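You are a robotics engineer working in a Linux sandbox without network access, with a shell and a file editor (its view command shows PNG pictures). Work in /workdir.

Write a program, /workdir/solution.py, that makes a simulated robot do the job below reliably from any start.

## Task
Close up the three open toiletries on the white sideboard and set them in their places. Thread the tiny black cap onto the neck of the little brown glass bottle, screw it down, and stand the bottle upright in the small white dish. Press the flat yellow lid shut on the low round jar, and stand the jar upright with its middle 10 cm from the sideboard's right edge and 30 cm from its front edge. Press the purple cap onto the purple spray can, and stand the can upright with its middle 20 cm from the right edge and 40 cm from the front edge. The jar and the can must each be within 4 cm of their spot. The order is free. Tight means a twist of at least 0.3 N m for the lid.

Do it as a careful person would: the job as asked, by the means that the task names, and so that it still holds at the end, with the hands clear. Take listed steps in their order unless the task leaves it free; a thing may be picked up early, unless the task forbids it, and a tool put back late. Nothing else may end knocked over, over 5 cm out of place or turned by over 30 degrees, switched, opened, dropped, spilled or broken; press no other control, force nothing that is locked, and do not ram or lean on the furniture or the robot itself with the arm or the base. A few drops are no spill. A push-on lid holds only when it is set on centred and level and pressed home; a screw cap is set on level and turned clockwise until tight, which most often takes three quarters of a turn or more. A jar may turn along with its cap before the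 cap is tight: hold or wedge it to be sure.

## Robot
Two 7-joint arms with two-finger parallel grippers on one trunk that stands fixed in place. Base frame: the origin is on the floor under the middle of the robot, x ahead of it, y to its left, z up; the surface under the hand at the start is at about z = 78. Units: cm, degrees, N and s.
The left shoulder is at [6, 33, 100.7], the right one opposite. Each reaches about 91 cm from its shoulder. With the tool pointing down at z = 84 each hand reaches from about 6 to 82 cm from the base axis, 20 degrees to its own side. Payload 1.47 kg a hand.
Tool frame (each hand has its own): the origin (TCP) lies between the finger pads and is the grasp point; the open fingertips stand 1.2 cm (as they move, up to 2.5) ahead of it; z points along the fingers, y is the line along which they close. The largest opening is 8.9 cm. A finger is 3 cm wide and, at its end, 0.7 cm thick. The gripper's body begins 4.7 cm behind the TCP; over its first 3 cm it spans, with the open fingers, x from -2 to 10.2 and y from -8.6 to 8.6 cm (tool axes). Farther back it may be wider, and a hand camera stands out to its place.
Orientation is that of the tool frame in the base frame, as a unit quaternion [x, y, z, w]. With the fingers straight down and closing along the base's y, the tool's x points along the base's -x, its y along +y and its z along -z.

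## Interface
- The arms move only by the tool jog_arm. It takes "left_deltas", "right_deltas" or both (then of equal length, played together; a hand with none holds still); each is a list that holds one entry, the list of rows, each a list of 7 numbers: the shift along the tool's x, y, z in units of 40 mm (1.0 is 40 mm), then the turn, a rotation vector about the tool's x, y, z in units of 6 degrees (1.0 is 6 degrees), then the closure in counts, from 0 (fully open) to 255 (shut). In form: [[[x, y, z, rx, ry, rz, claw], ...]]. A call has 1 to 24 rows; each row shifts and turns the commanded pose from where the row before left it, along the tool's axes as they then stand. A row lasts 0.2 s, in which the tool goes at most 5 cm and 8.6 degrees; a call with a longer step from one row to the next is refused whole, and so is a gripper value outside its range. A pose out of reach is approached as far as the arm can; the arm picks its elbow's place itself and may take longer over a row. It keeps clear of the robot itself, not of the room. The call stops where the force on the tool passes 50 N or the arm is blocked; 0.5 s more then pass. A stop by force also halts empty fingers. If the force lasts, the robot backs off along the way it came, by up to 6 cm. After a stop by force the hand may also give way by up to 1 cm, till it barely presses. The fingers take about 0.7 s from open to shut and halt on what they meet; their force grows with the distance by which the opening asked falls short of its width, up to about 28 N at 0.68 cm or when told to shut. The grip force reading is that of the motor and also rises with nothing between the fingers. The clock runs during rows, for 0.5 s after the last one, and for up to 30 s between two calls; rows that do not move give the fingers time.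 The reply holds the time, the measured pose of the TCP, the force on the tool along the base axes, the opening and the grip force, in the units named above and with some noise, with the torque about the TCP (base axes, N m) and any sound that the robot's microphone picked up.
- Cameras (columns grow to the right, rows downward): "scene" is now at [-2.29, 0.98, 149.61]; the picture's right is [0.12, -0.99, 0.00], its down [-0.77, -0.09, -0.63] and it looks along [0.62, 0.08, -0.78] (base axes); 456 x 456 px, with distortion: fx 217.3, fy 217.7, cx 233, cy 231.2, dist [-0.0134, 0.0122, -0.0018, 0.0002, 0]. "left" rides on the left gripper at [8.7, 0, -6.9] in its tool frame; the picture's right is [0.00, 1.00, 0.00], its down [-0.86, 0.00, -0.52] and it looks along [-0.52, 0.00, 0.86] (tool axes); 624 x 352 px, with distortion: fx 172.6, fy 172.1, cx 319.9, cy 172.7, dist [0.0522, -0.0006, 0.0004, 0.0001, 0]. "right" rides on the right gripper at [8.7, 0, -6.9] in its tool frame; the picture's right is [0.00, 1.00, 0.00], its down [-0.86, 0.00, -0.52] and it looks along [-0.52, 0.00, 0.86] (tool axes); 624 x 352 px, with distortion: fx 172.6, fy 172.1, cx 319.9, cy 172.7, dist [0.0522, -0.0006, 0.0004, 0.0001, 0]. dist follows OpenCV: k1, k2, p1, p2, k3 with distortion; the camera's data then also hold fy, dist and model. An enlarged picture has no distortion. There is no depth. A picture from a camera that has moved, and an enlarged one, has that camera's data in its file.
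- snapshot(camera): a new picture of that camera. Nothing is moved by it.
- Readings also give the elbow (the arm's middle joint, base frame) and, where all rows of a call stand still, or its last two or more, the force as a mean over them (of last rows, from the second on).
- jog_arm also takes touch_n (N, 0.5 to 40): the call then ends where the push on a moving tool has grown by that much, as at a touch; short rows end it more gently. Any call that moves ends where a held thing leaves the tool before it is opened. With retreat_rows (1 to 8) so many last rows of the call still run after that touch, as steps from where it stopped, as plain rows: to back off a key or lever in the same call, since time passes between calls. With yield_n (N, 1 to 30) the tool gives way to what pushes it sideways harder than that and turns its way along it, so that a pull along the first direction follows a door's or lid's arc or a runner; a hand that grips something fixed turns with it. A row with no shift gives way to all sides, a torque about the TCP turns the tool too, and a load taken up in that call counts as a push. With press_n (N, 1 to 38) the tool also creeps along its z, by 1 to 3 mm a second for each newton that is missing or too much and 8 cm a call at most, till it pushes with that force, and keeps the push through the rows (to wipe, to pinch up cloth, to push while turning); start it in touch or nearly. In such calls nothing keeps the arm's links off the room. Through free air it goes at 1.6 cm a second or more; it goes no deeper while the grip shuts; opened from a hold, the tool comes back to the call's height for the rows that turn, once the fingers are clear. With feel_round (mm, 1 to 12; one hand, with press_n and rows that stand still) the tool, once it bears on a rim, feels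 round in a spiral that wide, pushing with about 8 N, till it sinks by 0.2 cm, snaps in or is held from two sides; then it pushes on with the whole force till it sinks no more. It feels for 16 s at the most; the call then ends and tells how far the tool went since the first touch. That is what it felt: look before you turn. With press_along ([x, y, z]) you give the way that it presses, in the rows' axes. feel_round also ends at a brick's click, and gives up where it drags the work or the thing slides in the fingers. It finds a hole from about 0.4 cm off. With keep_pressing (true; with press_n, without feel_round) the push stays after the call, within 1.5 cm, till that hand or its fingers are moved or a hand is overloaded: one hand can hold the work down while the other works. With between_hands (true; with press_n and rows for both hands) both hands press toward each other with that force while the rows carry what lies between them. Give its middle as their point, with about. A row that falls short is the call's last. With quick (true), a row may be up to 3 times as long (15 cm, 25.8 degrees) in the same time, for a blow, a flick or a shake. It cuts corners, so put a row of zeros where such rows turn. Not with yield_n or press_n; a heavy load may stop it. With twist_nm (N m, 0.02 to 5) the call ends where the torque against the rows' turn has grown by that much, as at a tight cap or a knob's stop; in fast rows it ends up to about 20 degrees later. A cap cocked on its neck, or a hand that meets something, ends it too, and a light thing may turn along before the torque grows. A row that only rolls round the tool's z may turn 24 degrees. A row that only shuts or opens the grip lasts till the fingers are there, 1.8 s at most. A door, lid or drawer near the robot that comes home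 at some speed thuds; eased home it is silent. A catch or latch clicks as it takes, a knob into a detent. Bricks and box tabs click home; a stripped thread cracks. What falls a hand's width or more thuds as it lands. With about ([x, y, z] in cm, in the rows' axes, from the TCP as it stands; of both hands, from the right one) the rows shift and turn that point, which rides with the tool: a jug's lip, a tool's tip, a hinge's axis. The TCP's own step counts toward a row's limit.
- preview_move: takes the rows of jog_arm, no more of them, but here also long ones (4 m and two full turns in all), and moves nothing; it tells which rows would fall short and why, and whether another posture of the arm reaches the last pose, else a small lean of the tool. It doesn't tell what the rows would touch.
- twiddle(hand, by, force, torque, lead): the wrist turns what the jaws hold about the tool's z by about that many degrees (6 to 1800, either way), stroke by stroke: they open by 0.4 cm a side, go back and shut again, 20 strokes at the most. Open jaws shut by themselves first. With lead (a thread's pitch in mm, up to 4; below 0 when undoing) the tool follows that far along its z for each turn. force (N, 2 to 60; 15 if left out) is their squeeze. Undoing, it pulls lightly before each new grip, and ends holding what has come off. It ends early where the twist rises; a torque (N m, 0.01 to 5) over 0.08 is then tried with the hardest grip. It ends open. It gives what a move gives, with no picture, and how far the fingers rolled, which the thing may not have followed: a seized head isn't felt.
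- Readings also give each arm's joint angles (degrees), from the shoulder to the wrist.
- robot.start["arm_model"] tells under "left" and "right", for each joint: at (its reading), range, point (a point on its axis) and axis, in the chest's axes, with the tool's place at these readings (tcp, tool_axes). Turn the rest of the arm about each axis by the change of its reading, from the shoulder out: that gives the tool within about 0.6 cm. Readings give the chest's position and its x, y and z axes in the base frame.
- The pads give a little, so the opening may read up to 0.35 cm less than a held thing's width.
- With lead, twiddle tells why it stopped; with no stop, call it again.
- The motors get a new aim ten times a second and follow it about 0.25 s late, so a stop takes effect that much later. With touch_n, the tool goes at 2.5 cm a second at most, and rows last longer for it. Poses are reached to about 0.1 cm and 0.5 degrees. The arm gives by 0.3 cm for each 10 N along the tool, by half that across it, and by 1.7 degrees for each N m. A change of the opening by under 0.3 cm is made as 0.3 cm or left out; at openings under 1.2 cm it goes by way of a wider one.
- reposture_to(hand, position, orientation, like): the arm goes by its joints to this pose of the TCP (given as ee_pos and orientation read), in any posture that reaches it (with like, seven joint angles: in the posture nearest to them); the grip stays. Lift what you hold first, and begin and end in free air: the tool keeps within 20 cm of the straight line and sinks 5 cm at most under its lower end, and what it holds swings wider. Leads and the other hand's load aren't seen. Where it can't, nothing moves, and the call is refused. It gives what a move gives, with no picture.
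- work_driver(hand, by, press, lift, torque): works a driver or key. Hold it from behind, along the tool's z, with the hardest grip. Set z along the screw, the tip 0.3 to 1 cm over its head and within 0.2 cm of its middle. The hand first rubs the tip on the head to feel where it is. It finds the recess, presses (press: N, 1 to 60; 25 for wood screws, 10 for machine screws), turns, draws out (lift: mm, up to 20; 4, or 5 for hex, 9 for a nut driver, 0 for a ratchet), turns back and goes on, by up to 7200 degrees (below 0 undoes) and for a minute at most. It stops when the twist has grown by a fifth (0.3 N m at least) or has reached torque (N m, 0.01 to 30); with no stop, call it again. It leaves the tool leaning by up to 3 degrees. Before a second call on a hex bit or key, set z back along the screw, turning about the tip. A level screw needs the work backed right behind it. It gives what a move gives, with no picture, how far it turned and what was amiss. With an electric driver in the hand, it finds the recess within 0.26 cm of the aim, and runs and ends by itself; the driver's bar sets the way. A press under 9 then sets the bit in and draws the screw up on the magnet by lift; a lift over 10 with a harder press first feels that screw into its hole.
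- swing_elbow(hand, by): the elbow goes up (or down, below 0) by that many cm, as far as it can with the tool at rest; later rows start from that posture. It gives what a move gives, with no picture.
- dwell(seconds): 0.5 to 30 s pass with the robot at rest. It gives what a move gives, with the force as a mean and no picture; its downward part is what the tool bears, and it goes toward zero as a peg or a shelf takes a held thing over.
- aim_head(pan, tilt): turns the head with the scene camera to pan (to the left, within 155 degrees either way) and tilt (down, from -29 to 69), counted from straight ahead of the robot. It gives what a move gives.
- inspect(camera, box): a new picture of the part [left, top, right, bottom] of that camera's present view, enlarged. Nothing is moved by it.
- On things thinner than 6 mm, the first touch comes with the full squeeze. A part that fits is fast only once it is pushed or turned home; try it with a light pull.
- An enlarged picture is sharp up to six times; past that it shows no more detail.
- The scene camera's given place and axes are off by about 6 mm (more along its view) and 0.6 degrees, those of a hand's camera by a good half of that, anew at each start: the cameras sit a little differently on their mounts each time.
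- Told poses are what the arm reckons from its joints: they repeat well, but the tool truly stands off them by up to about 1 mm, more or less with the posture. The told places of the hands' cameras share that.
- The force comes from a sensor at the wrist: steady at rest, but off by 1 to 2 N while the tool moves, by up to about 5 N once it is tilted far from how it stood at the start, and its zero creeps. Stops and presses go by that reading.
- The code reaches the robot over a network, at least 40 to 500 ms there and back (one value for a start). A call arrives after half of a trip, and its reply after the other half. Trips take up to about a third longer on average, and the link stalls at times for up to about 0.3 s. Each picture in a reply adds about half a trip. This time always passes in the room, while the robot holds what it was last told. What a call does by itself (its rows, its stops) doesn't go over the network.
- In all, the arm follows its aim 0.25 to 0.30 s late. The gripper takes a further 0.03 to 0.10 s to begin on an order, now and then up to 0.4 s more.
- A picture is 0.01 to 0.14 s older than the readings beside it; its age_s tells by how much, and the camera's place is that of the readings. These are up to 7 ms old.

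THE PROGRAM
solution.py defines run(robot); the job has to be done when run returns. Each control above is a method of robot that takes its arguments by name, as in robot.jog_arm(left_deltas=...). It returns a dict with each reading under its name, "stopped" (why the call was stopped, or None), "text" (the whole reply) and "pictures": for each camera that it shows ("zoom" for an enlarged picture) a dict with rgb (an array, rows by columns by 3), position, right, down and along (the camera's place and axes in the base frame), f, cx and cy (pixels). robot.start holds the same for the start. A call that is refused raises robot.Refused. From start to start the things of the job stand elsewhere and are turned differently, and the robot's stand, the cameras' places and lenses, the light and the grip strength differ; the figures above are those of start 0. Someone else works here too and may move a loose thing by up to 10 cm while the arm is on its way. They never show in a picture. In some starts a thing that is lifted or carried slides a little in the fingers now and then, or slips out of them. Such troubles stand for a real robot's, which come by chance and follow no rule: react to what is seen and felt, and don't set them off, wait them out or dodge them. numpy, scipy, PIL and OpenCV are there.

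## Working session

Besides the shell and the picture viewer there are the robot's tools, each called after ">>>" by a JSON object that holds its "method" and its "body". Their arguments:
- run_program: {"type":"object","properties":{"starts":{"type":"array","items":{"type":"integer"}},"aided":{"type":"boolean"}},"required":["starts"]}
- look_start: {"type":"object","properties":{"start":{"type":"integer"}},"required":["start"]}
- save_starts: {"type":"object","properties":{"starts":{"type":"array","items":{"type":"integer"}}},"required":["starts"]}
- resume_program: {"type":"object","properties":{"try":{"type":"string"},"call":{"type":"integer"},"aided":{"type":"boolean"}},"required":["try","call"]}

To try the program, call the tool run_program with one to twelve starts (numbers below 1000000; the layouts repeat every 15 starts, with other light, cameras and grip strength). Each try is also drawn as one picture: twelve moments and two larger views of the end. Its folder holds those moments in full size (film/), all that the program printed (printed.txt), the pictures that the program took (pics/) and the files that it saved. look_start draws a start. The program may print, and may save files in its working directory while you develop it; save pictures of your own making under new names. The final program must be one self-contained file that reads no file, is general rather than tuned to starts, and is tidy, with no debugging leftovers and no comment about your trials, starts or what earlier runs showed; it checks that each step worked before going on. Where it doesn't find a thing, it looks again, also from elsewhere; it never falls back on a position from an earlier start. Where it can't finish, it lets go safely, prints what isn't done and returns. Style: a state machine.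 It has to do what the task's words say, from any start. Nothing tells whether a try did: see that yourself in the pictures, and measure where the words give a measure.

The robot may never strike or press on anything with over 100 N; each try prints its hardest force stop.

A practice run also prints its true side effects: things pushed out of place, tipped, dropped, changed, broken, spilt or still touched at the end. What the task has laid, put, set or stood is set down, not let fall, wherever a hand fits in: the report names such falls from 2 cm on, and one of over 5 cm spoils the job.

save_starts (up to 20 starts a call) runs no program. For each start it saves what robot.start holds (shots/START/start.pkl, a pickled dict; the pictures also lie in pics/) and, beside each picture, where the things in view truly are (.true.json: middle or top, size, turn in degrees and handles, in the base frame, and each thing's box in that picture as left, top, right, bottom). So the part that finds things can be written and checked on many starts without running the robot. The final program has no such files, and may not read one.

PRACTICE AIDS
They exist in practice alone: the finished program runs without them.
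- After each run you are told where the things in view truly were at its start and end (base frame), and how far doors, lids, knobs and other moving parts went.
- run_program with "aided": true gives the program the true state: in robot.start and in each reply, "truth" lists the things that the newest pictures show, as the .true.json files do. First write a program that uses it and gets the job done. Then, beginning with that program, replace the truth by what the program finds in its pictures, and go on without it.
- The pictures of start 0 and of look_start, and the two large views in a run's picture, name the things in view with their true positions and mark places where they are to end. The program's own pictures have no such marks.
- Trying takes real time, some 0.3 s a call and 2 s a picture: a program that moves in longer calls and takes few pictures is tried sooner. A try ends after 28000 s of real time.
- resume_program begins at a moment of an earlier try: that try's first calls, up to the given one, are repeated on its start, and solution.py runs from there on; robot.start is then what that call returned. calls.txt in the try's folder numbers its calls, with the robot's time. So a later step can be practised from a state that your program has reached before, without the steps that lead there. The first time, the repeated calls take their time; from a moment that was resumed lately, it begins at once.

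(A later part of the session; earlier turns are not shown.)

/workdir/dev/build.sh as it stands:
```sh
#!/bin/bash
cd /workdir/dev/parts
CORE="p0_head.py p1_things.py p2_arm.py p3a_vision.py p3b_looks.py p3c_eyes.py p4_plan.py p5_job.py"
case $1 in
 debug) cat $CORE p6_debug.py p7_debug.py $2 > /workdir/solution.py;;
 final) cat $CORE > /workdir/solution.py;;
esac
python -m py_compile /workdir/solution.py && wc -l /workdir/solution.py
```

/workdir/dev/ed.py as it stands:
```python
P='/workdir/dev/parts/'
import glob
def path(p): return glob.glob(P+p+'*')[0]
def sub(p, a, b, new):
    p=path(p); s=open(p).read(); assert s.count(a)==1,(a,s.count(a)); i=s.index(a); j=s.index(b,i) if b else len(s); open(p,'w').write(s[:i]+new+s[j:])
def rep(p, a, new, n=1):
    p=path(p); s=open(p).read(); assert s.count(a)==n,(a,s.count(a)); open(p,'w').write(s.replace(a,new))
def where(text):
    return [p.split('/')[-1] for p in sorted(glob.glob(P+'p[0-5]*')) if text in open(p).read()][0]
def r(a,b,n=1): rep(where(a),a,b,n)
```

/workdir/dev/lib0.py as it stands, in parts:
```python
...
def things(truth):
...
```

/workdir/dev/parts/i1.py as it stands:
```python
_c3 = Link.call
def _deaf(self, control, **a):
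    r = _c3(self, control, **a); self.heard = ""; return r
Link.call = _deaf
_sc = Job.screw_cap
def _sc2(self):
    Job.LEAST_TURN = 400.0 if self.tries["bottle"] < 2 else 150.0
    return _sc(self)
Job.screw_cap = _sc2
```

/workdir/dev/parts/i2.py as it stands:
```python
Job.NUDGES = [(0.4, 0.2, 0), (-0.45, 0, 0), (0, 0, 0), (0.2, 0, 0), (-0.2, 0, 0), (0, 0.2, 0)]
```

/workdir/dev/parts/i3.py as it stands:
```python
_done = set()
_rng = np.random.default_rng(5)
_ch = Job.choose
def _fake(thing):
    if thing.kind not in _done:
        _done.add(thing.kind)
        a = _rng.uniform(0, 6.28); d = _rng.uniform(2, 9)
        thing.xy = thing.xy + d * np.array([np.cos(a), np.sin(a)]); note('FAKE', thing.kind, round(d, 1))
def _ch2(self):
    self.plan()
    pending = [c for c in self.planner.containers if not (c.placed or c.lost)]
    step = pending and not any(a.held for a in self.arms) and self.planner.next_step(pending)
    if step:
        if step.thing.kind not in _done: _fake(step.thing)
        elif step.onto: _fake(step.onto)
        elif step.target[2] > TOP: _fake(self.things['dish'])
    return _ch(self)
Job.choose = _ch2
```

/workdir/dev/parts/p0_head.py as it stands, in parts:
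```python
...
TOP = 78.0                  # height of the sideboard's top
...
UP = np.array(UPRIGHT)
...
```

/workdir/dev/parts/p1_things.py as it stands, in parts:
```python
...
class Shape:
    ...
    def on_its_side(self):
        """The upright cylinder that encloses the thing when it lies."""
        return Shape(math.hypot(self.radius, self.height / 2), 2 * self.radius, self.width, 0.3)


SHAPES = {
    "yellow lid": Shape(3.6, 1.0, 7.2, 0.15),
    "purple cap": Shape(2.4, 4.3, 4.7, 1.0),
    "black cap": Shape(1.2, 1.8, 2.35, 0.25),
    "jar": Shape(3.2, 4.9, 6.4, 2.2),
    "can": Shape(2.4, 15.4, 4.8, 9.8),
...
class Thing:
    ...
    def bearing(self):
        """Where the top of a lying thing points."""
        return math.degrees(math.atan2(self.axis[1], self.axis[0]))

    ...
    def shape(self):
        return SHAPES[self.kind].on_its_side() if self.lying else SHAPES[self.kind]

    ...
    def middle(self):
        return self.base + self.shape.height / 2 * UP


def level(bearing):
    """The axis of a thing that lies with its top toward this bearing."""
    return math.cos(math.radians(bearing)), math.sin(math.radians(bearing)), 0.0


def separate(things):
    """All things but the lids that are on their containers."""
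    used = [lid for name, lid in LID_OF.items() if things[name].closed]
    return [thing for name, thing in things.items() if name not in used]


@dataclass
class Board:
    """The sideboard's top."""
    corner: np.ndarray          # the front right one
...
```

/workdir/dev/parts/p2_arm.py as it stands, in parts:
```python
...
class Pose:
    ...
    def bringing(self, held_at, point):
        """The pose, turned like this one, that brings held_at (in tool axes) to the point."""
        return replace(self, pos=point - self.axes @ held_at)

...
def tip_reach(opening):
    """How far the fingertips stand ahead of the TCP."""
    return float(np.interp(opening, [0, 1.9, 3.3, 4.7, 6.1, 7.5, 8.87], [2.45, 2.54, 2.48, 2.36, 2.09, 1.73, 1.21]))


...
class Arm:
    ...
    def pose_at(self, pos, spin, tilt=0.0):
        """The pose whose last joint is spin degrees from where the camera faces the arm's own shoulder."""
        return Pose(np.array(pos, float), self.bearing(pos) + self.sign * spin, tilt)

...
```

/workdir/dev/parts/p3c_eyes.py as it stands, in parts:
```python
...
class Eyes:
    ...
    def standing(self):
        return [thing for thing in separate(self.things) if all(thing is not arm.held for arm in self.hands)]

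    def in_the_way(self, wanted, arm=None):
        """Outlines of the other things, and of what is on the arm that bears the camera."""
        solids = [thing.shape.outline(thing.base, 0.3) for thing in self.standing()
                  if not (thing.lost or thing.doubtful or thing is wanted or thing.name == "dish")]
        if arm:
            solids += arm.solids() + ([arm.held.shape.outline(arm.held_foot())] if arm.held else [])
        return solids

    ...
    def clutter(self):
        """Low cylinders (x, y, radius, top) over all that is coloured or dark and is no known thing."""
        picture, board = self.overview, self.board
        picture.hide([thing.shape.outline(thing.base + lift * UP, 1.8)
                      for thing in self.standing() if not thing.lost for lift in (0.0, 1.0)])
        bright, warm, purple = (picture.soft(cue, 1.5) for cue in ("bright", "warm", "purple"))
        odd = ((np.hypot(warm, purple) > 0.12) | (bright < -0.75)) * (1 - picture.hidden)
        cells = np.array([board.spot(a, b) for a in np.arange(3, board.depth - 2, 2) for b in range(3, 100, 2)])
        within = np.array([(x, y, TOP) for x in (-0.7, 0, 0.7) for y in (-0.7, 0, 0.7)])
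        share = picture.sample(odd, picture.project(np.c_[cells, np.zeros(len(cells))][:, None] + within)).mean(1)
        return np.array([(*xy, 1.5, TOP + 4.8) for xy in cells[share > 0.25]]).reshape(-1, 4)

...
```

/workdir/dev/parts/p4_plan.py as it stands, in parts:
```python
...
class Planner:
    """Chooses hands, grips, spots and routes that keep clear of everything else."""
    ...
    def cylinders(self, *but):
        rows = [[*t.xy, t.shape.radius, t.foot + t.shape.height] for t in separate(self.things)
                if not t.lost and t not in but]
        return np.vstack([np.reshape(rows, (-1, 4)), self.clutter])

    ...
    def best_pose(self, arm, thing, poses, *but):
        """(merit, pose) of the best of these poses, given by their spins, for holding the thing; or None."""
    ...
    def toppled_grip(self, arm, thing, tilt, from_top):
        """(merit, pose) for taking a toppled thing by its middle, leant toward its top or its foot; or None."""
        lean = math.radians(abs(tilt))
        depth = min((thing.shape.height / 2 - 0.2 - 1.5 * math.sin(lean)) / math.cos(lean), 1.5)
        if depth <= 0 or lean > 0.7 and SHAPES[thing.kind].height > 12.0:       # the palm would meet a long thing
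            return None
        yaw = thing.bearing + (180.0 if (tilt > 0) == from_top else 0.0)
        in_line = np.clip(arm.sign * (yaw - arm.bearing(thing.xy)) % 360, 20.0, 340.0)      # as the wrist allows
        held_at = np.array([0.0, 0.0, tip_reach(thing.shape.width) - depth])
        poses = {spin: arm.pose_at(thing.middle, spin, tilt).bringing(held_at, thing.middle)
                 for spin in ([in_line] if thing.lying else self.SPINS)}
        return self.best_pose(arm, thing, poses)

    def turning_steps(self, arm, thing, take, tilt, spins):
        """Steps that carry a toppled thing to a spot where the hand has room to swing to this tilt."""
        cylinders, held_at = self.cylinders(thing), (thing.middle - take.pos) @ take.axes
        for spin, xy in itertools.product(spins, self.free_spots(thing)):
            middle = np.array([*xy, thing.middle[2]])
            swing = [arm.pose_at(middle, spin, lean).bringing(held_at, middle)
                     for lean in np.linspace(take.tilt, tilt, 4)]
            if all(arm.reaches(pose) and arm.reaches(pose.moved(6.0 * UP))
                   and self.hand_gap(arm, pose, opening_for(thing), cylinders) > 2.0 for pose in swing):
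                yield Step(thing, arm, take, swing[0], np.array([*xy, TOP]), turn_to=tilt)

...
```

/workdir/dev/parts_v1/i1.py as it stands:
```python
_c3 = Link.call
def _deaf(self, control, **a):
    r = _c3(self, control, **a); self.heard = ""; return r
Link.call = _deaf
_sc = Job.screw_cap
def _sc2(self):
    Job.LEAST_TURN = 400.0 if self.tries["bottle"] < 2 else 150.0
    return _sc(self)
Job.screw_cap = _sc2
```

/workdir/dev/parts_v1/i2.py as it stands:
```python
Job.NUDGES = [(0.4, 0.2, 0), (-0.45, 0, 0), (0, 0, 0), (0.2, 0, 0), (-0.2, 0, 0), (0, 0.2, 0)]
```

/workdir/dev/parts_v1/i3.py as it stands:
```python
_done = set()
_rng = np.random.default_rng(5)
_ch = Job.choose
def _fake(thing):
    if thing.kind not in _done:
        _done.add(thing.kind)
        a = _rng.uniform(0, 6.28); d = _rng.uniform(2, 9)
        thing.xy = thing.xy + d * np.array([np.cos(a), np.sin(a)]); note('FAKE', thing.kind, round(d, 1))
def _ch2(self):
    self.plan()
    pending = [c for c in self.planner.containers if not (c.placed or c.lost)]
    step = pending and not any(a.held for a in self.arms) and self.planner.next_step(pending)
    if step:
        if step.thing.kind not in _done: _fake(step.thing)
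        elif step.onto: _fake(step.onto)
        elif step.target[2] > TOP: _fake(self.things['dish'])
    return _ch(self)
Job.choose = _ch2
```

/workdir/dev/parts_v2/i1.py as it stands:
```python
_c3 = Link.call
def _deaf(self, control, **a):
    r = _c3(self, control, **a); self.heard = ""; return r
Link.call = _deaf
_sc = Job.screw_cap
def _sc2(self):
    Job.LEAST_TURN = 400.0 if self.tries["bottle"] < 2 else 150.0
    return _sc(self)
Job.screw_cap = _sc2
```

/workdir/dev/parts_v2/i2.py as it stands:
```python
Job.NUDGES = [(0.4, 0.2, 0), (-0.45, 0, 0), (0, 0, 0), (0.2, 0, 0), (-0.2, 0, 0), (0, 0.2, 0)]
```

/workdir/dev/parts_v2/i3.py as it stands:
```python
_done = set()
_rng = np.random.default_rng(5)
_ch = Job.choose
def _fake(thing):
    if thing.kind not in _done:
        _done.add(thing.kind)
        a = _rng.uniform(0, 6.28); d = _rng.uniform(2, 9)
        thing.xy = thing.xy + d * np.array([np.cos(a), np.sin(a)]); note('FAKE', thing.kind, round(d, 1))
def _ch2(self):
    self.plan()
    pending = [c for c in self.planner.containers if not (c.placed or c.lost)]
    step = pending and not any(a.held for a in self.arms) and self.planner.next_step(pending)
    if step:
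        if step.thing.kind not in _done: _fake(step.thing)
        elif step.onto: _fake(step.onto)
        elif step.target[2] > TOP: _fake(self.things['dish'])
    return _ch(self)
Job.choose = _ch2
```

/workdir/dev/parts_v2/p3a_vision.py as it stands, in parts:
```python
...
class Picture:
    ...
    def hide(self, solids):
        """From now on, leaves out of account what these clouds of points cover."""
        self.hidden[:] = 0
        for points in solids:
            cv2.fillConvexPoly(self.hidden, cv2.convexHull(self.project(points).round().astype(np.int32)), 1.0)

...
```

```bash
cd /workdir/dev; cp -r parts parts_before_e31; cat > e31.py <<'EOF'
from ed import *
r('''        return self.base + self.shape.height / 2 * UP


def level(''', '''        return self.base + self.shape.height / 2 * UP

    def blocks(self):
        """Upright cylinders (shape, foot) that together enclose it: one, or a row of them if it lies."""
        if not self.lying:
            return [(self.shape, self.base)]
        whole = SHAPES[self.kind]
        count = math.ceil(whole.height / whole.radius)
        piece = replace(whole, height=whole.height / count)
        return [(piece.on_its_side(), self.base + (i - (count - 1) / 2) * piece.height * np.array(self.axis))
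                for i in range(count)]

    def outline(self, margin):
        return np.vstack([shape.outline(foot, margin) for shape, foot in self.blocks()])


def level(''')
r("solids = [thing.shape.outline(thing.base, 0.3) for thing in self.standing()", "solids = [thing.outline(0.3) for thing in self.standing()")
r('''        picture.hide([thing.shape.outline(thing.base + lift * UP, 1.8)
                      for thing in self.standing() if not thing.lost for lift in (0.0, 1.0)])''',
'''        picture.hide([thing.outline(1.8) + lift * UP
                      for thing in self.standing() if not thing.lost for lift in (0.0, 1.0)])''')
r('''        rows = [[*t.xy, t.shape.radius, t.foot + t.shape.height] for t in separate(self.things)
                if not t.lost and t not in but]''', '''        rows = [[*foot[:2], shape.radius, foot[2] + shape.height] for t in separate(self.things)
                if not t.lost and t not in but for shape, foot in t.blocks()]''')
sub('p4', '''        """(merit, pose) for taking a toppled thing by its middle''', "    def turning_steps", '''        """(merit, pose) for taking a toppled thing, leant toward its top or its foot; or None.

        It is taken by its middle, a long thing nearer to that end if something stands beside its middle."""
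        lean, length = math.radians(abs(tilt)), SHAPES[thing.kind].height
        depth = min((thing.shape.height / 2 - 0.2 - 1.5 * math.sin(lean)) / math.cos(lean), 1.5)
        if depth <= 0 or lean > 0.7 and length > 12.0:      # the palm would meet a long thing
            return None
        yaw = thing.bearing + (180.0 if (tilt > 0) == from_top else 0.0)
        in_line = np.clip(arm.sign * (yaw - arm.bearing(thing.xy)) % 360, 20.0, 340.0)      # as the wrist allows
        held_at = np.array([0.0, 0.0, tip_reach(thing.shape.width) - depth])
        for along in (0.0, *np.arange(2.5, length / 2 - 3.0, 2.5)):
            point = thing.middle + (along if from_top else -along) * np.array(thing.axis)
            best = self.best_pose(arm, thing, {spin: arm.pose_at(thing.middle, spin, tilt).bringing(held_at, point)
                                               for spin in ([in_line] if thing.lying else self.SPINS)})
            if best:
                return best[0] - along / 10, best[1]
        return None

''')
EOF
python e31.py && ./build.sh debug i7.py; cat t_fetch.py
```

```text
1885 /workdir/solution.py
import sys
from t_plan import *
rng=np.random.default_rng(int(sys.argv[1]))
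for k in range(int(sys.argv[2])):
    s=int(rng.integers(15)); arms,things,board,clutter=load(s)
    name=['can','bottle','purple cap','black cap'][k%4]
    if k==0 and sys.argv[1]=='0': s=0; arms,things,board,clutter=load(0); xy=np.array([83.3,-19.7]); b=23
    else:
        while True:
            xy=board.spot(rng.uniform(8,52),rng.uniform(8,60)); b=rng.uniform(0,360)
            t=replace(things[name],xy=xy,axis=level(b),closed=name in LID_OF)
            if Planner(arms,things,board,clutter).room_at(xy,t,things[name])>0: break
    t=things[name]; t.xy=xy; t.axis=level(b)
    if name in LID_OF: t.closed=t.fast=True
    print(s,name,xy.round(),round(b),play(arms,things,board,clutter),flush=True)
```

>>> {"method": "run_program", "body": {"starts": [11], "aided": true}}

```text
start 11: the program ran to its end; ended at 667 s after 361 calls; force stops 0; side effects: none; picture: runs/054_start11/film.png
truly, at the start (base frame, cm): oil dropper bottle middle [56.9, -22.3, 82.0], turned 148.0 degrees; trinket dish middle [82.3, -12.1, 79.2], turned -22.0 degrees; body butter jar middle [47.4, -17.1, 80.5], turned -107.0 degrees; white sideboard top top [58.0, 35.0, 78.0], turned -90.0 degrees; hair spray can middle [45.7, 16.3, 85.7], turned -168.0 degrees; lid middle [36.0, 10.0, 80.1], turned -90.0 degrees; lid middle [36.0, -20.0, 78.5], turned -90.0 degrees; lid middle [37.0, -5.0, 78.9], turned -90.0 degrees; hairbrush middle [62.4, 24.0, 79.6], turned 1.0 degrees; hair clump middle [69.6, 24.2, 81.4]
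truly, at the end (base frame, cm): oil dropper bottle middle [82.3, -12.0, 82.8], turned 121.0 degrees; trinket dish middle [82.3, -12.1, 79.2], turned -22.0 degrees; body butter jar middle [54.8, -29.8, 80.5], turned 146.0 degrees; white sideboard top top [58.0, 35.0, 78.0], turned -90.0 degrees; hair spray can middle [64.6, -19.6, 85.7], turned -7.0 degrees; lid middle [54.8, -29.8, 82.8], turned 161.0 degrees; lid middle [64.6, -19.6, 92.4], turned 71.0 degrees; hairbrush middle [61.3, 38.6, 79.6], turned 9.0 degrees
truly, parts that move: sideboard right door turns from 0 (shut) to 88 (open) degrees: 0 at the start, 0 to 0 on the way, 0 at the end; sideboard top drawer slides from 0 (shut) to 400 (open) mm: 0 at the start, 0 to 0 on the way, 0 at the end; sideboard middle drawer slides from 0 (shut) to 400 (open) mm: 0 at the start, 0 to 0 on the way, 0 at the end
SET_DOWN: the can is not where it was expected
The can has toppled.
All three are closed and stand in their places.
```

```bash
cd /workdir; grep -n "^@ \(STATE\|TROUBLE\|pose\|TOPPLE\|sight.*can\|search.*black\)" runs/054_start11/log.txt | sed -n '/TOPPLE/,$p' | cut -c1-170 | sed -n 11,50p; cd dev; (timeout 500 python t_fetch.py 5 16 > /tmp/f5.txt 2>&1 &) ; timeout 500 python t_fetch.py 6 16 > /tmp/f6.txt 2>&1; sleep 20; cut -c1-150 /tmp/f5.txt /tmp/f6.txt
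```

```text
351:@ TROUBLE the can is not where it was expected
352:@ STATE recover 221.1 
353:@ STATE survey 221.1 
362:@ search head black cap 1 fit 0.71 [36.99 -5.12]  [-0.01 -0.12]
364:@ STATE choose 225.6 
365:@ STATE examine 225.6 
388:@ pose closed can fit 0.48 [-0.87  0.5   0.  ] [-0.21  0.11]  true 90 -119.0
389:@ STATE choose 276.0 
390:@ STATE approach 276.0 ('closed can', 'left', 25.0, [54.5, 5.3, 78.0], 'h 18.89', 'turned 0')
398:@ sight left closed can 3.0 fit 0.59 [46.41 11.33]  [-0.3   0.15]
403:@ sight left closed can 0.9 fit 0.45 [46.54 11.15]  [-0.34  0.16]
410:@ STATE rehearse 288.2 ('closed can', 'left', 25.0, [54.5, 5.3, 78.0], 'h 7.49', 'turned 0')
414:@ STATE take 288.2 ('closed can', 'left', 25.0, [54.5, 5.3, 78.0], 'h 7.49', 'turned 0')
421:@ STATE carry 294.0 ('closed can', 'left', 25.0, [54.5, 5.3, 78.0], 'h 0.09', 'turned 0')
431:@ STATE turn_over 302.6 ('closed can', 'left', 25.0, [54.5, 5.3, 78.0], 'h 3.10', 'turned 0')
435:@ STATE set_down 306.4 ('closed can', 'left', 25.0, [54.5, 5.3, 78.0], 'h 6.85', 'turned 0')
446:@ sight left closed can 0.9 fit 0.54 [54.59  5.15]  [ 0.02 -0.11]
447:@ STATE survey 311.6 
457:@ search head black cap 1 fit 0.71 [37.07 -5.12]  [-0.01 -0.12]
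458:@ STATE choose 316.7 
459:@ STATE examine 316.7 ('closed can', 'left', 25.0, [54.5, 5.3, 78.0], 'h 29.46', 'turned 0')
490:@ pose closed can fit 0.50 [0. 0. 1.] [ 0.02 -0.11]  true 0 19.0
491:@ STATE choose 345.2 
497:@ STATE approach 355.9 ('closed can', 'right', 0.0, [64.7, -19.7, 78.0], 'h 19.56', 'turned 0')
505:@ sight right closed can 3.0 fit 0.43 [54.67  5.34]  [0.11 0.01]
510:@ sight right closed can 0.9 fit 0.43 [54.61  5.31]  [0.08 0.01]
517:@ STATE rehearse 363.7 ('closed can', 'right', 0.0, [64.7, -19.7, 78.0], 'h 8.92', 'turned 0')
521:@ STATE take 363.7 ('closed can', 'right', 0.0, [64.7, -19.7, 78.0], 'h 8.92', 'turned 0')
528:@ STATE carry 370.0 ('closed can', 'right', 0.0, [64.7, -19.7, 78.0], 'h -0.02', 'turned 0')
542:@ STATE set_down 380.2 ('closed can', 'right', 0.0, [64.7, -19.7, 78.0], 'h 2.88', 'turned 0')
553:@ sight right closed can 0.9 fit 0.42 [ 64.68 -19.52]  [0.05 0.05]
554:@ STATE survey 386.6 
564:@ search head black cap 1 fit 0.71 [36.99 -5.12]  [-0.01 -0.12]
565:@ STATE choose 390.2 
566:@ STATE approach 390.2 ('yellow lid', 'right', 0.0, [47.4, -17.0, 82.3], 'h 26.37', 'turned 0')
586:@ STATE rehearse 398.7 ('yellow lid', 'right', 0.0, [47.4, -17.0, 82.3], 'h -0.43', 'turned 0')
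590:@ STATE take 398.7 ('yellow lid', 'right', 0.0, [47.4, -17.0, 82.3], 'h -0.43', 'turned 0')
597:@ STATE carry 402.9 ('yellow lid', 'right', 0.0, [47.4, -17.0, 82.3], 'h -4.29', 'turned 0')
619:@ STATE set_lid_on 410.8 ('yellow lid', 'right', 0.0, [47.4, -17.0, 82.3], 'h 2.59', 'turned 0')
640:@ STATE press_lid 419.0 ('yellow lid', 'right', 0.0, [47.4, -17.0, 82.3], 'h 0.55', 'turned 0')
10 can [68. -5.] 103 2s canL25turn>58,5 canR yel+R jarR botR>49,-10 bla+R botR-25
12 bottle [ 35. -19.] 360 1s pur+R canR yel+L jarR botR25turn>52,0 botL-45
2 purple cap [48.  1.] 351 1s yel+L purL25turn>39,-12 pur+L canR-25 jarR botR>48,9 bla+R botL-15
9 black cap [77. 22.] 141 1s pur+L canR-15 yel+R jarR-15 STUCK {'bottle': [63.0, -12.0]}
9 can [ 69. -22.] 181 1s canR25turn>39,18 canR-15 yel+R jarR-15 botR-25>57,-6 bla+R botL-15
7 bottle [ 78. -11.] 54 1s pur+L yel+R jarR botR-15fetch>65,-8 canR-35 botL25turn>53,-2 botR-55
4 purple cap [53. 20.] 85 2s yel+R jarR canL>49,9 purLfetch>58,21 purL25turn>61,18 pur+L canR botL>43,0 bla+R botL-25
10 black cap [47. 10.] 183 1s pur+L canR-15 yel+R jarR blaR25turn>49,5 botR>49,-10 bla+R botR-25
4 can [ 43. -21.] 336 1s canR25turn>34,18 canR yel+R jarR botL>43,0 bla+R botL-25
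7 bottle [ 67. -15.] 267 0s pur+L canR-35 yel+R jarR STUCK {'bottle': [67.0, -15.0]}
2 purple cap [68.  2.] 80 2s purLfetch>66,3 yel+R purR25turn>48,-18 pur+L canR-25 jarR botR>48,9 bla+R botL-15
10 black cap [ 61. -26.] 249 1s pur+L canR-15 yel+R jarR blaRfetch>43,-22 blaR25turn>52,2 botR>49,-10 bla+R botR-25
12 can [49. 20.] 70 1s canLfetch>49,18 canL25turn>58,15 canR-15 yel+R jarR botR>43,-3 bla+R botL-45
9 bottle [55. 19.] 137 1s pur+L canR-15 yel+R jarR botL25turn>57,9 botL-15
0 purple cap [70. 27.] 357 9s yel+R jarR botL>56,0 canL>44,15 bla+R botL-45 STUCK {'can': [44.0, 15.0]}
10 black cap [65. 10.] 55 1s pur+L canR-15 yel+R jarR blaLfetch>64,11 blaL25turn>58,8 botR>49,-10 bla+R botR-25
6 can [86. 21.] 283 3s yel+R jarR botL>53,9 bla+R botL-35 STUCK {'can': [86.0, 21.0]}
8 bottle [62. 11.] 44 1s pur+L canR-25 yel+R jarR botL25turn>59,12 botL-15
11 purple cap [55.  7.] 194 1s purL25turn>52,-1 pur+L canR yel+R jarR botR-15>52,-10 bla+R botR-25
2 black cap [57.  9.] 115 1s pur+L canR-25 yel+R jarR blaR25turn>51,3 botL>45,9 bla+R botL-15
6 can [86. -8.] 322 4s yel+R jarR botL>53,9 bla+R botL-35 STUCK {'can': [86.0, -8.0]}
6 bottle [ 82. -19.] 86 0s pur+L canR-25 yel+R jarR STUCK {'bottle': [82.0, -19.0]}
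10 purple cap [ 52. -32.] 249 1s purR25turn>52,2 pur+L canR-15 yel+R jarR botR>49,-10 bla+R botR-25
11 black cap [68. 19.] 54 2s pur+L canR yel+R jarR STUCK {'bottle': [57.0, -22.0]}
5 can [ 70. -17.] 99 1s canR25turn>34,18 canR yel+R jarR botL>52,0 bla+R botL-15
3 bottle [86.  6.] 235 0s pur+L canR-25 yel+R jarR STUCK {'bottle': [86.0, 6.0]}
4 purple cap [42.  1.] 356 1s purR25turn>34,18 pur+L canR yel+R jarR botL>43,0 bla+R botL-25
8 black cap [81. 11.] 143 1s pur+L canR-25 yel+R jarR STUCK {'bottle': [64.0, 10.0]}
4 can [67. 21.] 358 1s canLfetch>64,18 canL25turn>61,15 canR-25 yel+R jarR botL>43,0 bla+R botL-25
7 bottle [ 80. -24.] 261 0s pur+L canR-35 yel+R jarR STUCK {'bottle': [80.0, -24.0]}
5 purple cap [71.  4.] 171 2s purR25turn>34,21 pur+R canR yel+R jarR botL>52,0 bla+R botL-15
12 black cap [ 56. -14.] 345 2s pur+R canR yel+R jarR STUCK {'bottle': [30.0, 1.0]}
```

```bash
cd /workdir/dev; cat parts/i7.py > parts/i9.py; cat >> parts/i9.py <<'EOF'
_pi = Planner.__init__
def _pi2(self, *a):
    _pi(self, *a); can = self.things["can"]
    if can.lying and not can.lost:
        p = can.base + 4.0 * np.cross(UP, can.axis) + 0.3 * np.array(can.axis)
        self.clutter = np.vstack([self.clutter, [p[0], p[1], 1.2, TOP + 1.8]])
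Planner.__init__ = _pi2
EOF
./build.sh debug i9.py
```

```text
1892 /workdir/solution.py
```

>>> {"method": "run_program", "body": {"starts": [11,4], "aided": true}}

```text
start 11: the program ran to its end; ended at 678 s after 364 calls; force stops 0; side effects: none; picture: runs/055_start11/film.png
truly, at the start (base frame, cm): oil dropper bottle middle [56.9, -22.3, 82.0], turned 148.0 degrees; trinket dish middle [82.3, -12.1, 79.2], turned -22.0 degrees; body butter jar middle [47.4, -17.1, 80.5], turned -107.0 degrees; white sideboard top top [58.0, 35.0, 78.0], turned -90.0 degrees; hair spray can middle [45.7, 16.3, 85.7], turned -168.0 degrees; lid middle [36.0, 10.0, 80.1], turned -90.0 degrees; lid middle [36.0, -20.0, 78.5], turned -90.0 degrees; lid middle [37.0, -5.0, 78.9], turned -90.0 degrees; hairbrush middle [62.4, 24.0, 79.6], turned 1.0 degrees; hair clump middle [69.6, 24.2, 81.4]
truly, at the end (base frame, cm): oil dropper bottle middle [82.4, -12.2, 82.8], turned 124.0 degrees; trinket dish middle [82.3, -12.1, 79.2], turned -22.0 degrees; body butter jar middle [54.8, -29.7, 80.5], turned 147.0 degrees; white sideboard top top [58.0, 35.0, 78.0], turned -90.0 degrees; hair spray can middle [64.6, -19.8, 85.7], turned 35.0 degrees; lid middle [54.8, -29.7, 82.8], turned 161.0 degrees; lid middle [64.6, -19.8, 92.4], turned 113.0 degrees; hairbrush middle [61.3, 38.6, 79.6], turned 9.0 degrees
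truly, parts that move: sideboard right door turns from 0 (shut) to 88 (open) degrees: 0 at the start, 0 to 0 on the way, 0 at the end; sideboard top drawer slides from 0 (shut) to 400 (open) mm: 0 at the start, 0 to 0 on the way, 0 at the end
SET_DOWN: the can is not where it was expected
The can has toppled.
All three are closed and stand in their places.

start 4: the program ran to its end; ended at 649 s after 363 calls; force stops 0; side effects: none; picture: runs/055_start4/film.png
truly, at the start (base frame, cm): oil dropper bottle middle [28.9, 3.3, 82.0], turned -70.0 degrees; trinket dish middle [80.7, 10.0, 79.2], turned 115.0 degrees; body butter jar middle [48.2, -7.9, 80.5], turned 93.0 degrees; white sideboard top top [58.0, 45.0, 78.0], turned -90.0 degrees; hair spray can middle [48.2, 13.5, 85.7], turned -55.0 degrees; lid middle [36.0, 20.0, 80.1], turned -90.0 degrees; lid middle [36.0, -10.0, 78.5], turned -90.0 degrees; lid middle [37.0, 5.0, 78.9], turned -90.0 degrees; hairbrush middle [62.4, 34.0, 79.6], turned 1.0 degrees; hair clump middle [69.6, 34.2, 81.4]
truly, at the end (base frame, cm): oil dropper bottle middle [80.8, 9.8, 82.8], turned -79.0 degrees; trinket dish middle [80.7, 10.0, 79.2], turned 115.0 degrees; body butter jar middle [54.6, -19.9, 80.5], turned 78.0 degrees; white sideboard top top [58.0, 45.0, 78.0], turned -90.0 degrees; hair spray can middle [64.3, -10.1, 85.7], turned -164.0 degrees; lid middle [54.6, -19.9, 82.8], turned -112.0 degrees; tail comb middle [29.5, -57.0, 75.9], turned -82.0 degrees
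truly, parts that move: sideboard right door turns from 0 (shut) to 88 (open) degrees: 0 at the start, 0 to 0 on the way, 0 at the end; sideboard top drawer slides from 0 (shut) to 400 (open) mm: 0 at the start, 0 to 0 on the way, 0 at the end
SET_DOWN: the can is not where it was expected
The can has toppled.
All three are closed and stand in their places.
```

```bash
cd /workdir; for s in 11 4; do grep -n "^@ \(STATE\|TROUBLE\|pose\|TOPPLE\|sight.*can\)" runs/055_start$s/log.txt | sed -n '/TOPPLE/,$p' | cut -c1-170 | sed -n 16,32p; done; cd dev; ./build.sh debug i1.py
```

```text
385:@ pose closed can fit 0.42 [-0.89  0.45  0.  ] [-0.41  0.26]  true 90 -117.0
386:@ STATE choose 276.2 
387:@ STATE approach 276.2 ('closed can', 'right', 25.0, [39.4, 11.1, 78.0], 'h 18.99', 'turned 0')
398:@ sight right closed can 3.0 fit 0.45 [38.99 -1.64]  [-0.41  0.24]
403:@ sight right closed can 0.9 fit 0.47 [38.99 -1.66]  [-0.36  0.24]
410:@ STATE rehearse 293.6 ('closed can', 'right', 25.0, [39.4, 11.1, 78.0], 'h 7.45', 'turned 0')
414:@ STATE take 293.6 ('closed can', 'right', 25.0, [39.4, 11.1, 78.0], 'h 7.45', 'turned 0')
421:@ STATE carry 299.3 ('closed can', 'right', 25.0, [39.4, 11.1, 78.0], 'h 0.02', 'turned 0')
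434:@ STATE turn_over 309.2 ('closed can', 'right', 25.0, [39.4, 11.1, 78.0], 'h 3.11', 'turned 0')
438:@ STATE set_down 312.9 ('closed can', 'right', 25.0, [39.4, 11.1, 78.0], 'h 11.82', 'turned 0')
449:@ sight right closed can 0.9 fit 0.45 [39.48 11.23]  [-0.1  -0.01]
450:@ STATE survey 318.4 
463:@ STATE choose 325.4 
464:@ STATE examine 325.4 ('closed can', 'right', 25.0, [39.4, 11.1, 78.0], 'h 29.51', 'turned 0')
487:@ pose closed can fit 0.51 [0. 0. 1.] [ 0.05 -0.01]  true 0 75.0
488:@ STATE choose 346.3 
494:@ STATE approach 356.3 ('closed can', 'right', 0.0, [64.7, -19.7, 78.0], 'h 19.56', 'turned 0')
383:@ pose closed can fit 0.43 [-0.92  0.39  0.  ] [-0.44  0.13]  true 90 -112.0
384:@ STATE choose 256.8 
390:@ STATE approach 268.2 ('closed can', 'right', 25.0, [33.6, 21.1, 78.0], 'h 29.53', 'turned 0')
401:@ sight right closed can 3.0 fit 0.44 [48.21 13.23]  [-0.6   0.16]
406:@ sight right closed can 0.9 fit 0.41 [48.35 13.26]  [-0.69  0.2 ]
413:@ STATE rehearse 280.2 ('closed can', 'right', 25.0, [33.6, 21.1, 78.0], 'h 7.47', 'turned 0')
417:@ STATE take 280.2 ('closed can', 'right', 25.0, [33.6, 21.1, 78.0], 'h 7.47', 'turned 0')
424:@ STATE carry 285.7 ('closed can', 'right', 25.0, [33.6, 21.1, 78.0], 'h 0.06', 'turned 0')
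437:@ STATE turn_over 295.7 ('closed can', 'right', 25.0, [33.6, 21.1, 78.0], 'h 3.10', 'turned 0')
441:@ STATE set_down 299.6 ('closed can', 'right', 25.0, [33.6, 21.1, 78.0], 'h 11.83', 'turned 0')
452:@ sight right closed can 0.9 fit 0.46 [33.71 21.21]  [ 0.   -0.13]
453:@ STATE survey 304.1 
469:@ STATE choose 314.1 
470:@ STATE examine 314.1 ('closed can', 'right', 25.0, [33.6, 21.1, 78.0], 'h 29.52', 'turned 0')
493:@ pose closed can fit 0.48 [0. 0. 1.] [ 0.   -0.13]  true 0 -123.0
494:@ STATE choose 333.4 
498:@ STATE approach 341.2 ('closed can', 'right', 0.0, [64.5, -10.0, 78.0], 'h 19.56', 'turned 0')
1857 /workdir/solution.py
```

>>> {"method": "run_program", "body": {"starts": [8], "aided": true}}

```text
start 8: the program ran to its end; ended at 998 s after 453 calls; force stops 0; side effects: none; picture: runs/056_start8/film.png
truly, at the start (base frame, cm): oil dropper bottle middle [64.1, 10.3, 82.0], turned 26.0 degrees; trinket dish middle [77.2, 16.9, 79.2], turned -20.0 degrees; body butter jar middle [58.8, -6.8, 80.5], turned 60.0 degrees; white sideboard top top [68.0, 45.0, 78.0], turned -90.0 degrees; hair spray can middle [55.8, 16.6, 85.7], turned 164.0 degrees; lid middle [46.0, 20.0, 80.1], turned -90.0 degrees; lid middle [47.0, 5.0, 78.9], turned -90.0 degrees; lid middle [46.0, -10.0, 78.5], turned -90.0 degrees
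truly, at the end (base frame, cm): oil dropper bottle middle [77.4, 16.9, 82.8], turned 29.0 degrees; trinket dish middle [77.2, 16.9, 79.2], turned -20.0 degrees; body butter jar middle [64.6, -20.0, 80.5], turned 45.0 degrees; white sideboard top top [68.0, 45.0, 78.0], turned -90.0 degrees; hair spray can middle [74.5, -10.2, 85.7], turned 137.0 degrees; tail comb middle [39.5, -57.0, 75.9], turned -82.0 degrees
truly, parts that move: sideboard right door turns from 0 (shut) to 88 (open) degrees: 0 at the start, 0 to 0 on the way, 0 at the end; sideboard top drawer slides from 0 (shut) to 400 (open) mm: 0 at the start, 0 to 0 on the way, 0 at the end
UNSCREW_CAP: the black cap did not run down its thread and was taken off again
All three are closed and stand in their places.
```

```bash
cd /workdir/dev; ./build.sh debug i2.py
```

```text
1849 /workdir/solution.py
```

>>> {"method": "run_program", "body": {"starts": [10], "aided": true}}

```text
start 10: the program ran to its end; ended at 1223 s after 634 calls; force stops 0; side effects: none; picture: runs/057_start10/film.png
truly, at the start (base frame, cm): oil dropper bottle middle [52.8, -11.6, 82.0], turned -91.0 degrees; trinket dish middle [80.9, -14.1, 79.2], turned 164.0 degrees; body butter jar middle [48.4, -22.4, 80.5], turned -103.0 degrees; white sideboard top top [58.0, 35.0, 78.0], turned -90.0 degrees; hair spray can middle [41.4, 24.4, 85.7], turned 50.0 degrees; lid middle [36.0, 10.0, 80.1], turned -90.0 degrees; lid middle [36.0, -20.0, 78.5], turned -90.0 degrees; lid middle [37.0, -5.0, 78.9], turned -90.0 degrees
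truly, at the end (base frame, cm): oil dropper bottle middle [81.0, -14.2, 82.8], turned -82.0 degrees; trinket dish middle [80.9, -14.1, 79.2], turned 164.0 degrees; body butter jar middle [54.5, -30.4, 80.5], turned -115.0 degrees; white sideboard top top [58.0, 35.0, 78.0], turned -90.0 degrees; hair spray can middle [64.6, -20.3, 85.7], turned 5.0 degrees; lid middle [54.5, -30.4, 82.8], turned -111.0 degrees; lid middle [64.6, -20.3, 92.4], turned -54.0 degrees; hairbrush middle [61.3, 38.6, 79.6], turned 9.0 degrees
truly, parts that move: sideboard right door turns from 0 (shut) to 88 (open) degrees: 0 at the start, 0 to 0 on the way, 0 at the end; sideboard top drawer slides from 0 (shut) to 400 (open) mm: 0 at the start, 0 to 0 on the way, 0 at the end
PULL_LID: the purple cap did not go home
PULL_LID: the yellow lid did not go home
SET_LID_ON: the jar is not where it was expected
PULL_LID: the yellow lid did not go home
SET_LID_ON: the black cap does not go over the neck
All three are closed and stand in their places.
```

```bash
cd /workdir/dev; ./build.sh debug i3.py
```

```text
1866 /workdir/solution.py
```

>>> {"method": "run_program", "body": {"starts": [12,7], "aided": true}}

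```text
start 12: the program ran to its end; ended at 1065 s after 460 calls; force stops 0; side effects: none; picture: runs/058_start12/film.png
truly, at the start (base frame, cm): oil dropper bottle middle [29.7, 1.4, 82.0], turned -19.0 degrees; trinket dish middle [84.3, 20.9, 79.2], turned -145.0 degrees; body butter jar middle [47.5, -12.6, 80.5], turned -135.0 degrees; white sideboard top top [58.0, 45.0, 78.0], turned -90.0 degrees; hair spray can middle [39.3, -1.2, 85.7], turned 42.0 degrees; lid middle [36.0, -10.0, 78.5], turned -90.0 degrees; lid middle [37.0, 5.0, 78.9], turned -90.0 degrees; lid middle [36.0, 20.0, 80.1], turned -90.0 degrees
truly, at the end (base frame, cm): oil dropper bottle middle [48.0, -6.6, 82.0], turned 41.0 degrees; trinket dish middle [84.3, 20.9, 79.2], turned -145.0 degrees; body butter jar middle [54.5, -20.4, 80.5], turned -146.0 degrees; white sideboard top top [58.0, 45.0, 78.0], turned -90.0 degrees; hair spray can middle [64.3, -10.5, 85.7], turned 20.0 degrees; lid middle [54.5, -20.4, 82.8], turned -112.0 degrees; tail comb middle [29.5, -57.0, 75.9], turned -82.0 degrees; lid middle [48.0, -6.6, 85.5], turned -25.0 degrees
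truly, parts that move: sideboard top drawer slides from 0 (shut) to 400 (open) mm: 0 at the start, 0 to 0 on the way, 0 at the end; sideboard right door turns from 0 (shut) to 88 (open) degrees: 0 at the start, 0 to 0 on the way, 0 at the end
APPROACH: the purple cap is not where it was expected
APPROACH: the jar is not where it was expected
APPROACH: the bottle is not where it was expected
APPROACH: the bottle is not where it was expected
CARRY: the dish has been moved
CHOOSE: there is no room to put the bottle down
CHOOSE: there is no room to put the bottle down
CHOOSE: there is no room to put the bottle down
CHOOSE: there is no room to put the bottle down
CHOOSE: there is no room to put the bottle down
CHOOSE: there is no room to put the bottle down
CHOOSE: there is no room to put the bottle down
CHOOSE: there is no room to put the bottle down
CHOOSE: there is no room to put the bottle down
CHOOSE: there is no room to put the bottle down
CHOOSE: there is no room to put the bottle down
CHOOSE: there is no room to put the bottle down
CHOOSE: there is no room to put the bottle down
CHOOSE: there is no room to put the bottle down
CHOOSE: there is no room to put the bottle down
CHOOSE: there is no room to put the bottle down
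CHOOSE: there is no room to put the bottle down
CHOOSE: there is no room to put the bottle down
CHOOSE: there is no room to put the bottle down
CHOOSE: there is no room to put the bottle down
CHOOSE: there is no room to put the bottle down
CHOOSE: there is no room to put the bottle down
CHOOSE: there is no room to put the bottle down
CHOOSE: there is no room to put the bottle down
CHOOSE: there is no room to put the bottle down
Not done: the bottle is not in its place.

start 7: the program ran to its end; ended at 1369 s after 739 calls; force stops 0; side effects: none; picture: runs/058_start7/film.png
truly, at the start (base frame, cm): oil dropper bottle middle [56.7, 3.5, 82.0], turned -157.0 degrees; trinket dish middle [86.7, -2.1, 79.2], turned 2.0 degrees; body butter jar middle [57.0, -14.0, 80.5], turned -150.0 degrees; white sideboard top top [68.0, 40.0, 78.0], turned -90.0 degrees; hair spray can middle [69.3, 12.7, 85.7], turned -3.0 degrees; lid middle [46.0, 15.0, 80.1], turned -90.0 degrees; lid middle [46.0, -15.0, 78.5], turned -90.0 degrees; lid middle [47.0, 0.0, 78.9], turned -90.0 degrees
truly, at the end (base frame, cm): oil dropper bottle middle [86.8, -2.2, 82.8], turned 149.0 degrees; trinket dish middle [86.7, -2.1, 79.2], turned 2.0 degrees; body butter jar middle [64.6, -24.9, 80.5], turned -163.0 degrees; white sideboard top top [68.0, 40.0, 78.0], turned -90.0 degrees; hair spray can middle [74.7, -14.9, 85.7], turned 23.0 degrees; tail comb middle [39.5, -62.0, 75.9], turned -82.0 degrees; lid middle [64.6, -24.9, 82.8], turned -56.0 degrees
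truly, parts that move: sideboard right door turns from 0 (shut) to 88 (open) degrees: 0 at the start, 0 to 0 on the way, 0 at the end; sideboard top drawer slides from 0 (shut) to 400 (open) mm: 0 at the start, 0 to 0 on the way, 0 at the end
APPROACH: the purple cap is not where it was expected
APPROACH: the can is not where it was expected
SET_LID_ON: the jar is not where it was expected
PULL_LID: the yellow lid did not go home
STEADY_BOTTLE: the bottle is not where it was expected
APPROACH: the bottle is not where it was expected
All three are closed and stand in their places.
```

```bash
cd /workdir; grep -n "^@ \(STATE\|TROUBLE\|FAKE\|glance\|search.*dish\)" runs/058_start12/log.txt | cut -c1-170 | sed -n '/FAKE dish/,$p' | head -30; grep -n "FAKE" runs/058_start12/log.txt; n=$(grep -n "TROUBLE the dish" runs/058_start12/log.txt | cut -d: -f1); sed -n "$((n-14)),$((n+30))p" runs/058_start12/log.txt | cut -c1-300
```

```text
1175:@ FAKE dish 2.4
1176:@ STATE choose 680.5 
1177:@ STATE examine 680.5 
1201:@ STATE choose 702.3 
1207:@ STATE approach 710.9 ('closed bottle', 'left', -45.0, [83.5, 19.3, 78.8], 'h 26.90', 'turned 272')
1230:@ STATE rehearse 723.0 ('closed bottle', 'left', -45.0, [83.5, 19.3, 78.8], 'h 7.75', 'turned 272')
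1234:@ STATE take 723.0 ('closed bottle', 'left', -45.0, [83.5, 19.3, 78.8], 'h 7.75', 'turned 272')
1241:@ STATE carry 728.6 ('closed bottle', 'left', -45.0, [83.5, 19.3, 78.8], 'h -0.83', 'turned 272')
1256:@ glance left fit 0.48 [84.55 21.07] [0.25 0.17]
1257:@ TROUBLE the dish has been moved
1258:@ STATE recover 740.5 
1262:@ STATE survey 741.9 
1269:@ search head dish 1 fit 0.52 [84.55 21.37]  [0.25 0.17]
1270:@ STATE choose 746.1 
1271:@ TROUBLE there is no room to put the bottle down
1272:@ STATE recover 746.1 
1276:@ STATE survey 759.8 
1280:@ search head dish 1 fit 0.53 [84.55 21.37]  [0.25 0.17]
1281:@ STATE choose 759.8 
1282:@ TROUBLE there is no room to put the bottle down
1283:@ STATE recover 759.8 
1287:@ STATE survey 772.2 
1291:@ search head dish 1 fit 0.54 [84.62 21.44]  [0.25 0.17]
1292:@ STATE choose 772.2 
1293:@ TROUBLE there is no room to put the bottle down
1294:@ STATE recover 772.2 
1298:@ STATE survey 786.4 
1302:@ search head dish 1 fit 0.52 [84.47 21.44]  [0.25 0.17]
1303:@ STATE choose 786.4 
1304:@ TROUBLE there is no room to put the bottle down
159:@ FAKE purple cap 7.7
184:@ FAKE can 4.0
355:@ FAKE closed can 4.7
446:@ FAKE yellow lid 2.3
468:@ FAKE jar 9.0
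617:@ FAKE closed jar 3.6
706:@ FAKE bottle 8.8
837:@ FAKE black cap 7.9
1143:@ FAKE closed bottle 5.5
1175:@ FAKE dish 2.4
    {'stopped': None, 'time_s': 730.0, 'ee_pos': [48.09, -5.87, 85.87], 'wrist_force': [0.2, 0.1, -1.6], 'ft_torque': [-0.16, 0.06, -0.05], 'opening': 3.19, 'grip_force': 28.2, 'joint angles': [61.9, 27.6, -36.3, 112.8, 75.8, 60.8, -123.9]}
    left joints allow a turn about the tool's z of: [50.0, -300.0]
#400 inspect {'camera': 'left', 'box': [255, 169, 379, 300]}
@ watch closed bottle 0.0
#401 jog_arm {'left_deltas': '22 rows sum [-6.82, -13.87, -6.82, 22.45, 0.0, -22.45] claw 255'}
    {'stopped': None, 'time_s': 735.3, 'ee_pos': [61.9, 4.3, 85.92], 'wrist_force': [0.4, 0.0, -1.2], 'ft_torque': [-0.11, 0.01, -0.06], 'opening': 3.19, 'grip_force': 27.6, 'joint angles': [54.8, 33.4, -41.8, 108.9, 88.4, 51.8, -113.6]}
    left joints allow a turn about the tool's z of: [60.0, -290.0]
#402 jog_arm {'left_deltas': '22 rows sum [-0.64, -16.87, -0.64, 22.45, -0.0, -22.45] claw 255'}
    {'stopped': None, 'time_s': 740.5, 'ee_pos': [75.66, 14.51, 85.92], 'wrist_force': [0.8, 0.0, -1.2], 'ft_torque': [-0.07, 0.02, -0.09], 'opening': 3.19, 'grip_force': 27.7, 'joint angles': [45.3, 47.2, -43.4, 92.6, 96.2, 39.9, -92.5]}
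    left joints allow a turn about the tool's z of: [80.0, -260.0]
#403 inspect {'camera': 'left', 'box': [256, 167, 380, 299]}
@ watch closed bottle 0.0
#404 inspect {'camera': 'left', 'box': [0, 47, 414, 352]}
@ glance left fit 0.48 [84.55 21.07] [0.25 0.17]
@ TROUBLE the dish has been moved
@ STATE recover 740.5 
#405 jog_arm {'left_deltas': '1 rows sum [0.0, 0.0, 0.0, 0.0, 0.0, 0.0] claw 255'}
    {'stopped': None, 'time_s': 741.9, 'ee_pos': [75.65, 14.51, 85.91], 'wrist_force': [0.8, 0.0, -1.1], 'mean force': [0.81, -0.02, -1.15], 'ft_torque': [-0.07, 0.03, -0.09], 'opening': 3.19, 'grip_force': 27.8, 'joint angles': [45.3, 47.2, -43.4, 92.6, 96.2, 39.9, -92.5]}
    left joints allow a turn about the tool's z of: [80.0, -260.0]
@ STATE survey 741.9 
#406 jog_arm {'left_deltas': '18 rows sum [-8.0, -9.26, -42.98, 37.17, -0.0, -37.17] claw 255'}
    {'stopped': None, 'time_s': 746.1, 'ee_pos': [49.98, 42.73, 110.58], 'wrist_force': [0.7, 0.2, -0.7], 'ft_torque': [-0.04, 0.04, -0.04], 'opening': 3.19, 'grip_force': 28.1, 'joint angles': [-7.7, -35.1, -4.5, 145.9, -6.7, 24.4, 5.1]}
    left joints allow a turn about the tool's z of: [220.0, -220.0]
#407 inspect {'camera': 'scene', 'box': [110, 158, 355, 290]}
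@ search head closed can 1 fit 0.62 [ 64.72 -10.42]  [-0.03 -0.07]
@ search head closed jar 1 fit 0.60 [ 54.79 -20.55]  [-0.16 -0.08]
@ search head dish 1 fit 0.52 [84.55 21.37]  [0.25 0.17]
@ STATE choose 746.1 
@ TROUBLE there is no room to put the bottle down
@ STATE recover 746.1 
#408 jog_arm {'left_deltas': '1 rows sum [0.0, 0.0, 0.0, 0.0, 0.0, 0.0] claw 255'}
    {'stopped': None, 'time_s': 759.8, 'ee_pos': [49.98, 42.74, 110.69], 'wrist_force': [1.0, 0.3, -0.9], 'mean force': [0.98, 0.37, -0.85], 'ft_torque': [-0.03, 0.06, -0.03], 'opening': 3.19, 'grip_force': 28.3, 'joint angles': [-7.5, -35.2, -4.7, 145.7, -6.7, 24.5, 4.9]}
    left joints allow a turn about the tool's z of: [220.0, -220.0]
@ STATE survey 759.8 
#409 inspect {'camera': 'scene', 'box': [110, 158, 355, 290]}
@ search head closed can 1 fit 0.62 [ 64.72 -10.42]  [-0.03 -0.07]
@ search head closed jar 1 fit 0.60 [ 54.79 -20.55]  [-0.16 -0.08]
@ search head dish 1 fit 0.53 [84.55 21.37]  [0.25 0.17]
@ STATE choose 759.8 
@ TROUBLE there is no room to put the bottle down
@ STATE recover 759.8 
#410 jog_arm {'left_deltas': '1 rows sum [0.0, 0.0, 0.0, 0.0, 0.0, 0.0] claw 255'}
    {'stopped': None, 'time_s': 772.2, 'ee_pos': [49.99, 42.74, 110.69], 'wrist_force': [1.1, 0.3, -0.9], 'mean force': [1.06, 0.33, -0.94], 'ft_torque': [-0.03, 0.06, -0.03], 'opening': 3.19, 'grip_force': 28.5, 'joint angles': [-7.5, -35.2, -4.7, 145.7, -6.6, 24.5, 4.9]}
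    left joints allow a turn about the tool's z of: [220.0, -220.0]
@ STATE survey 772.2 
```

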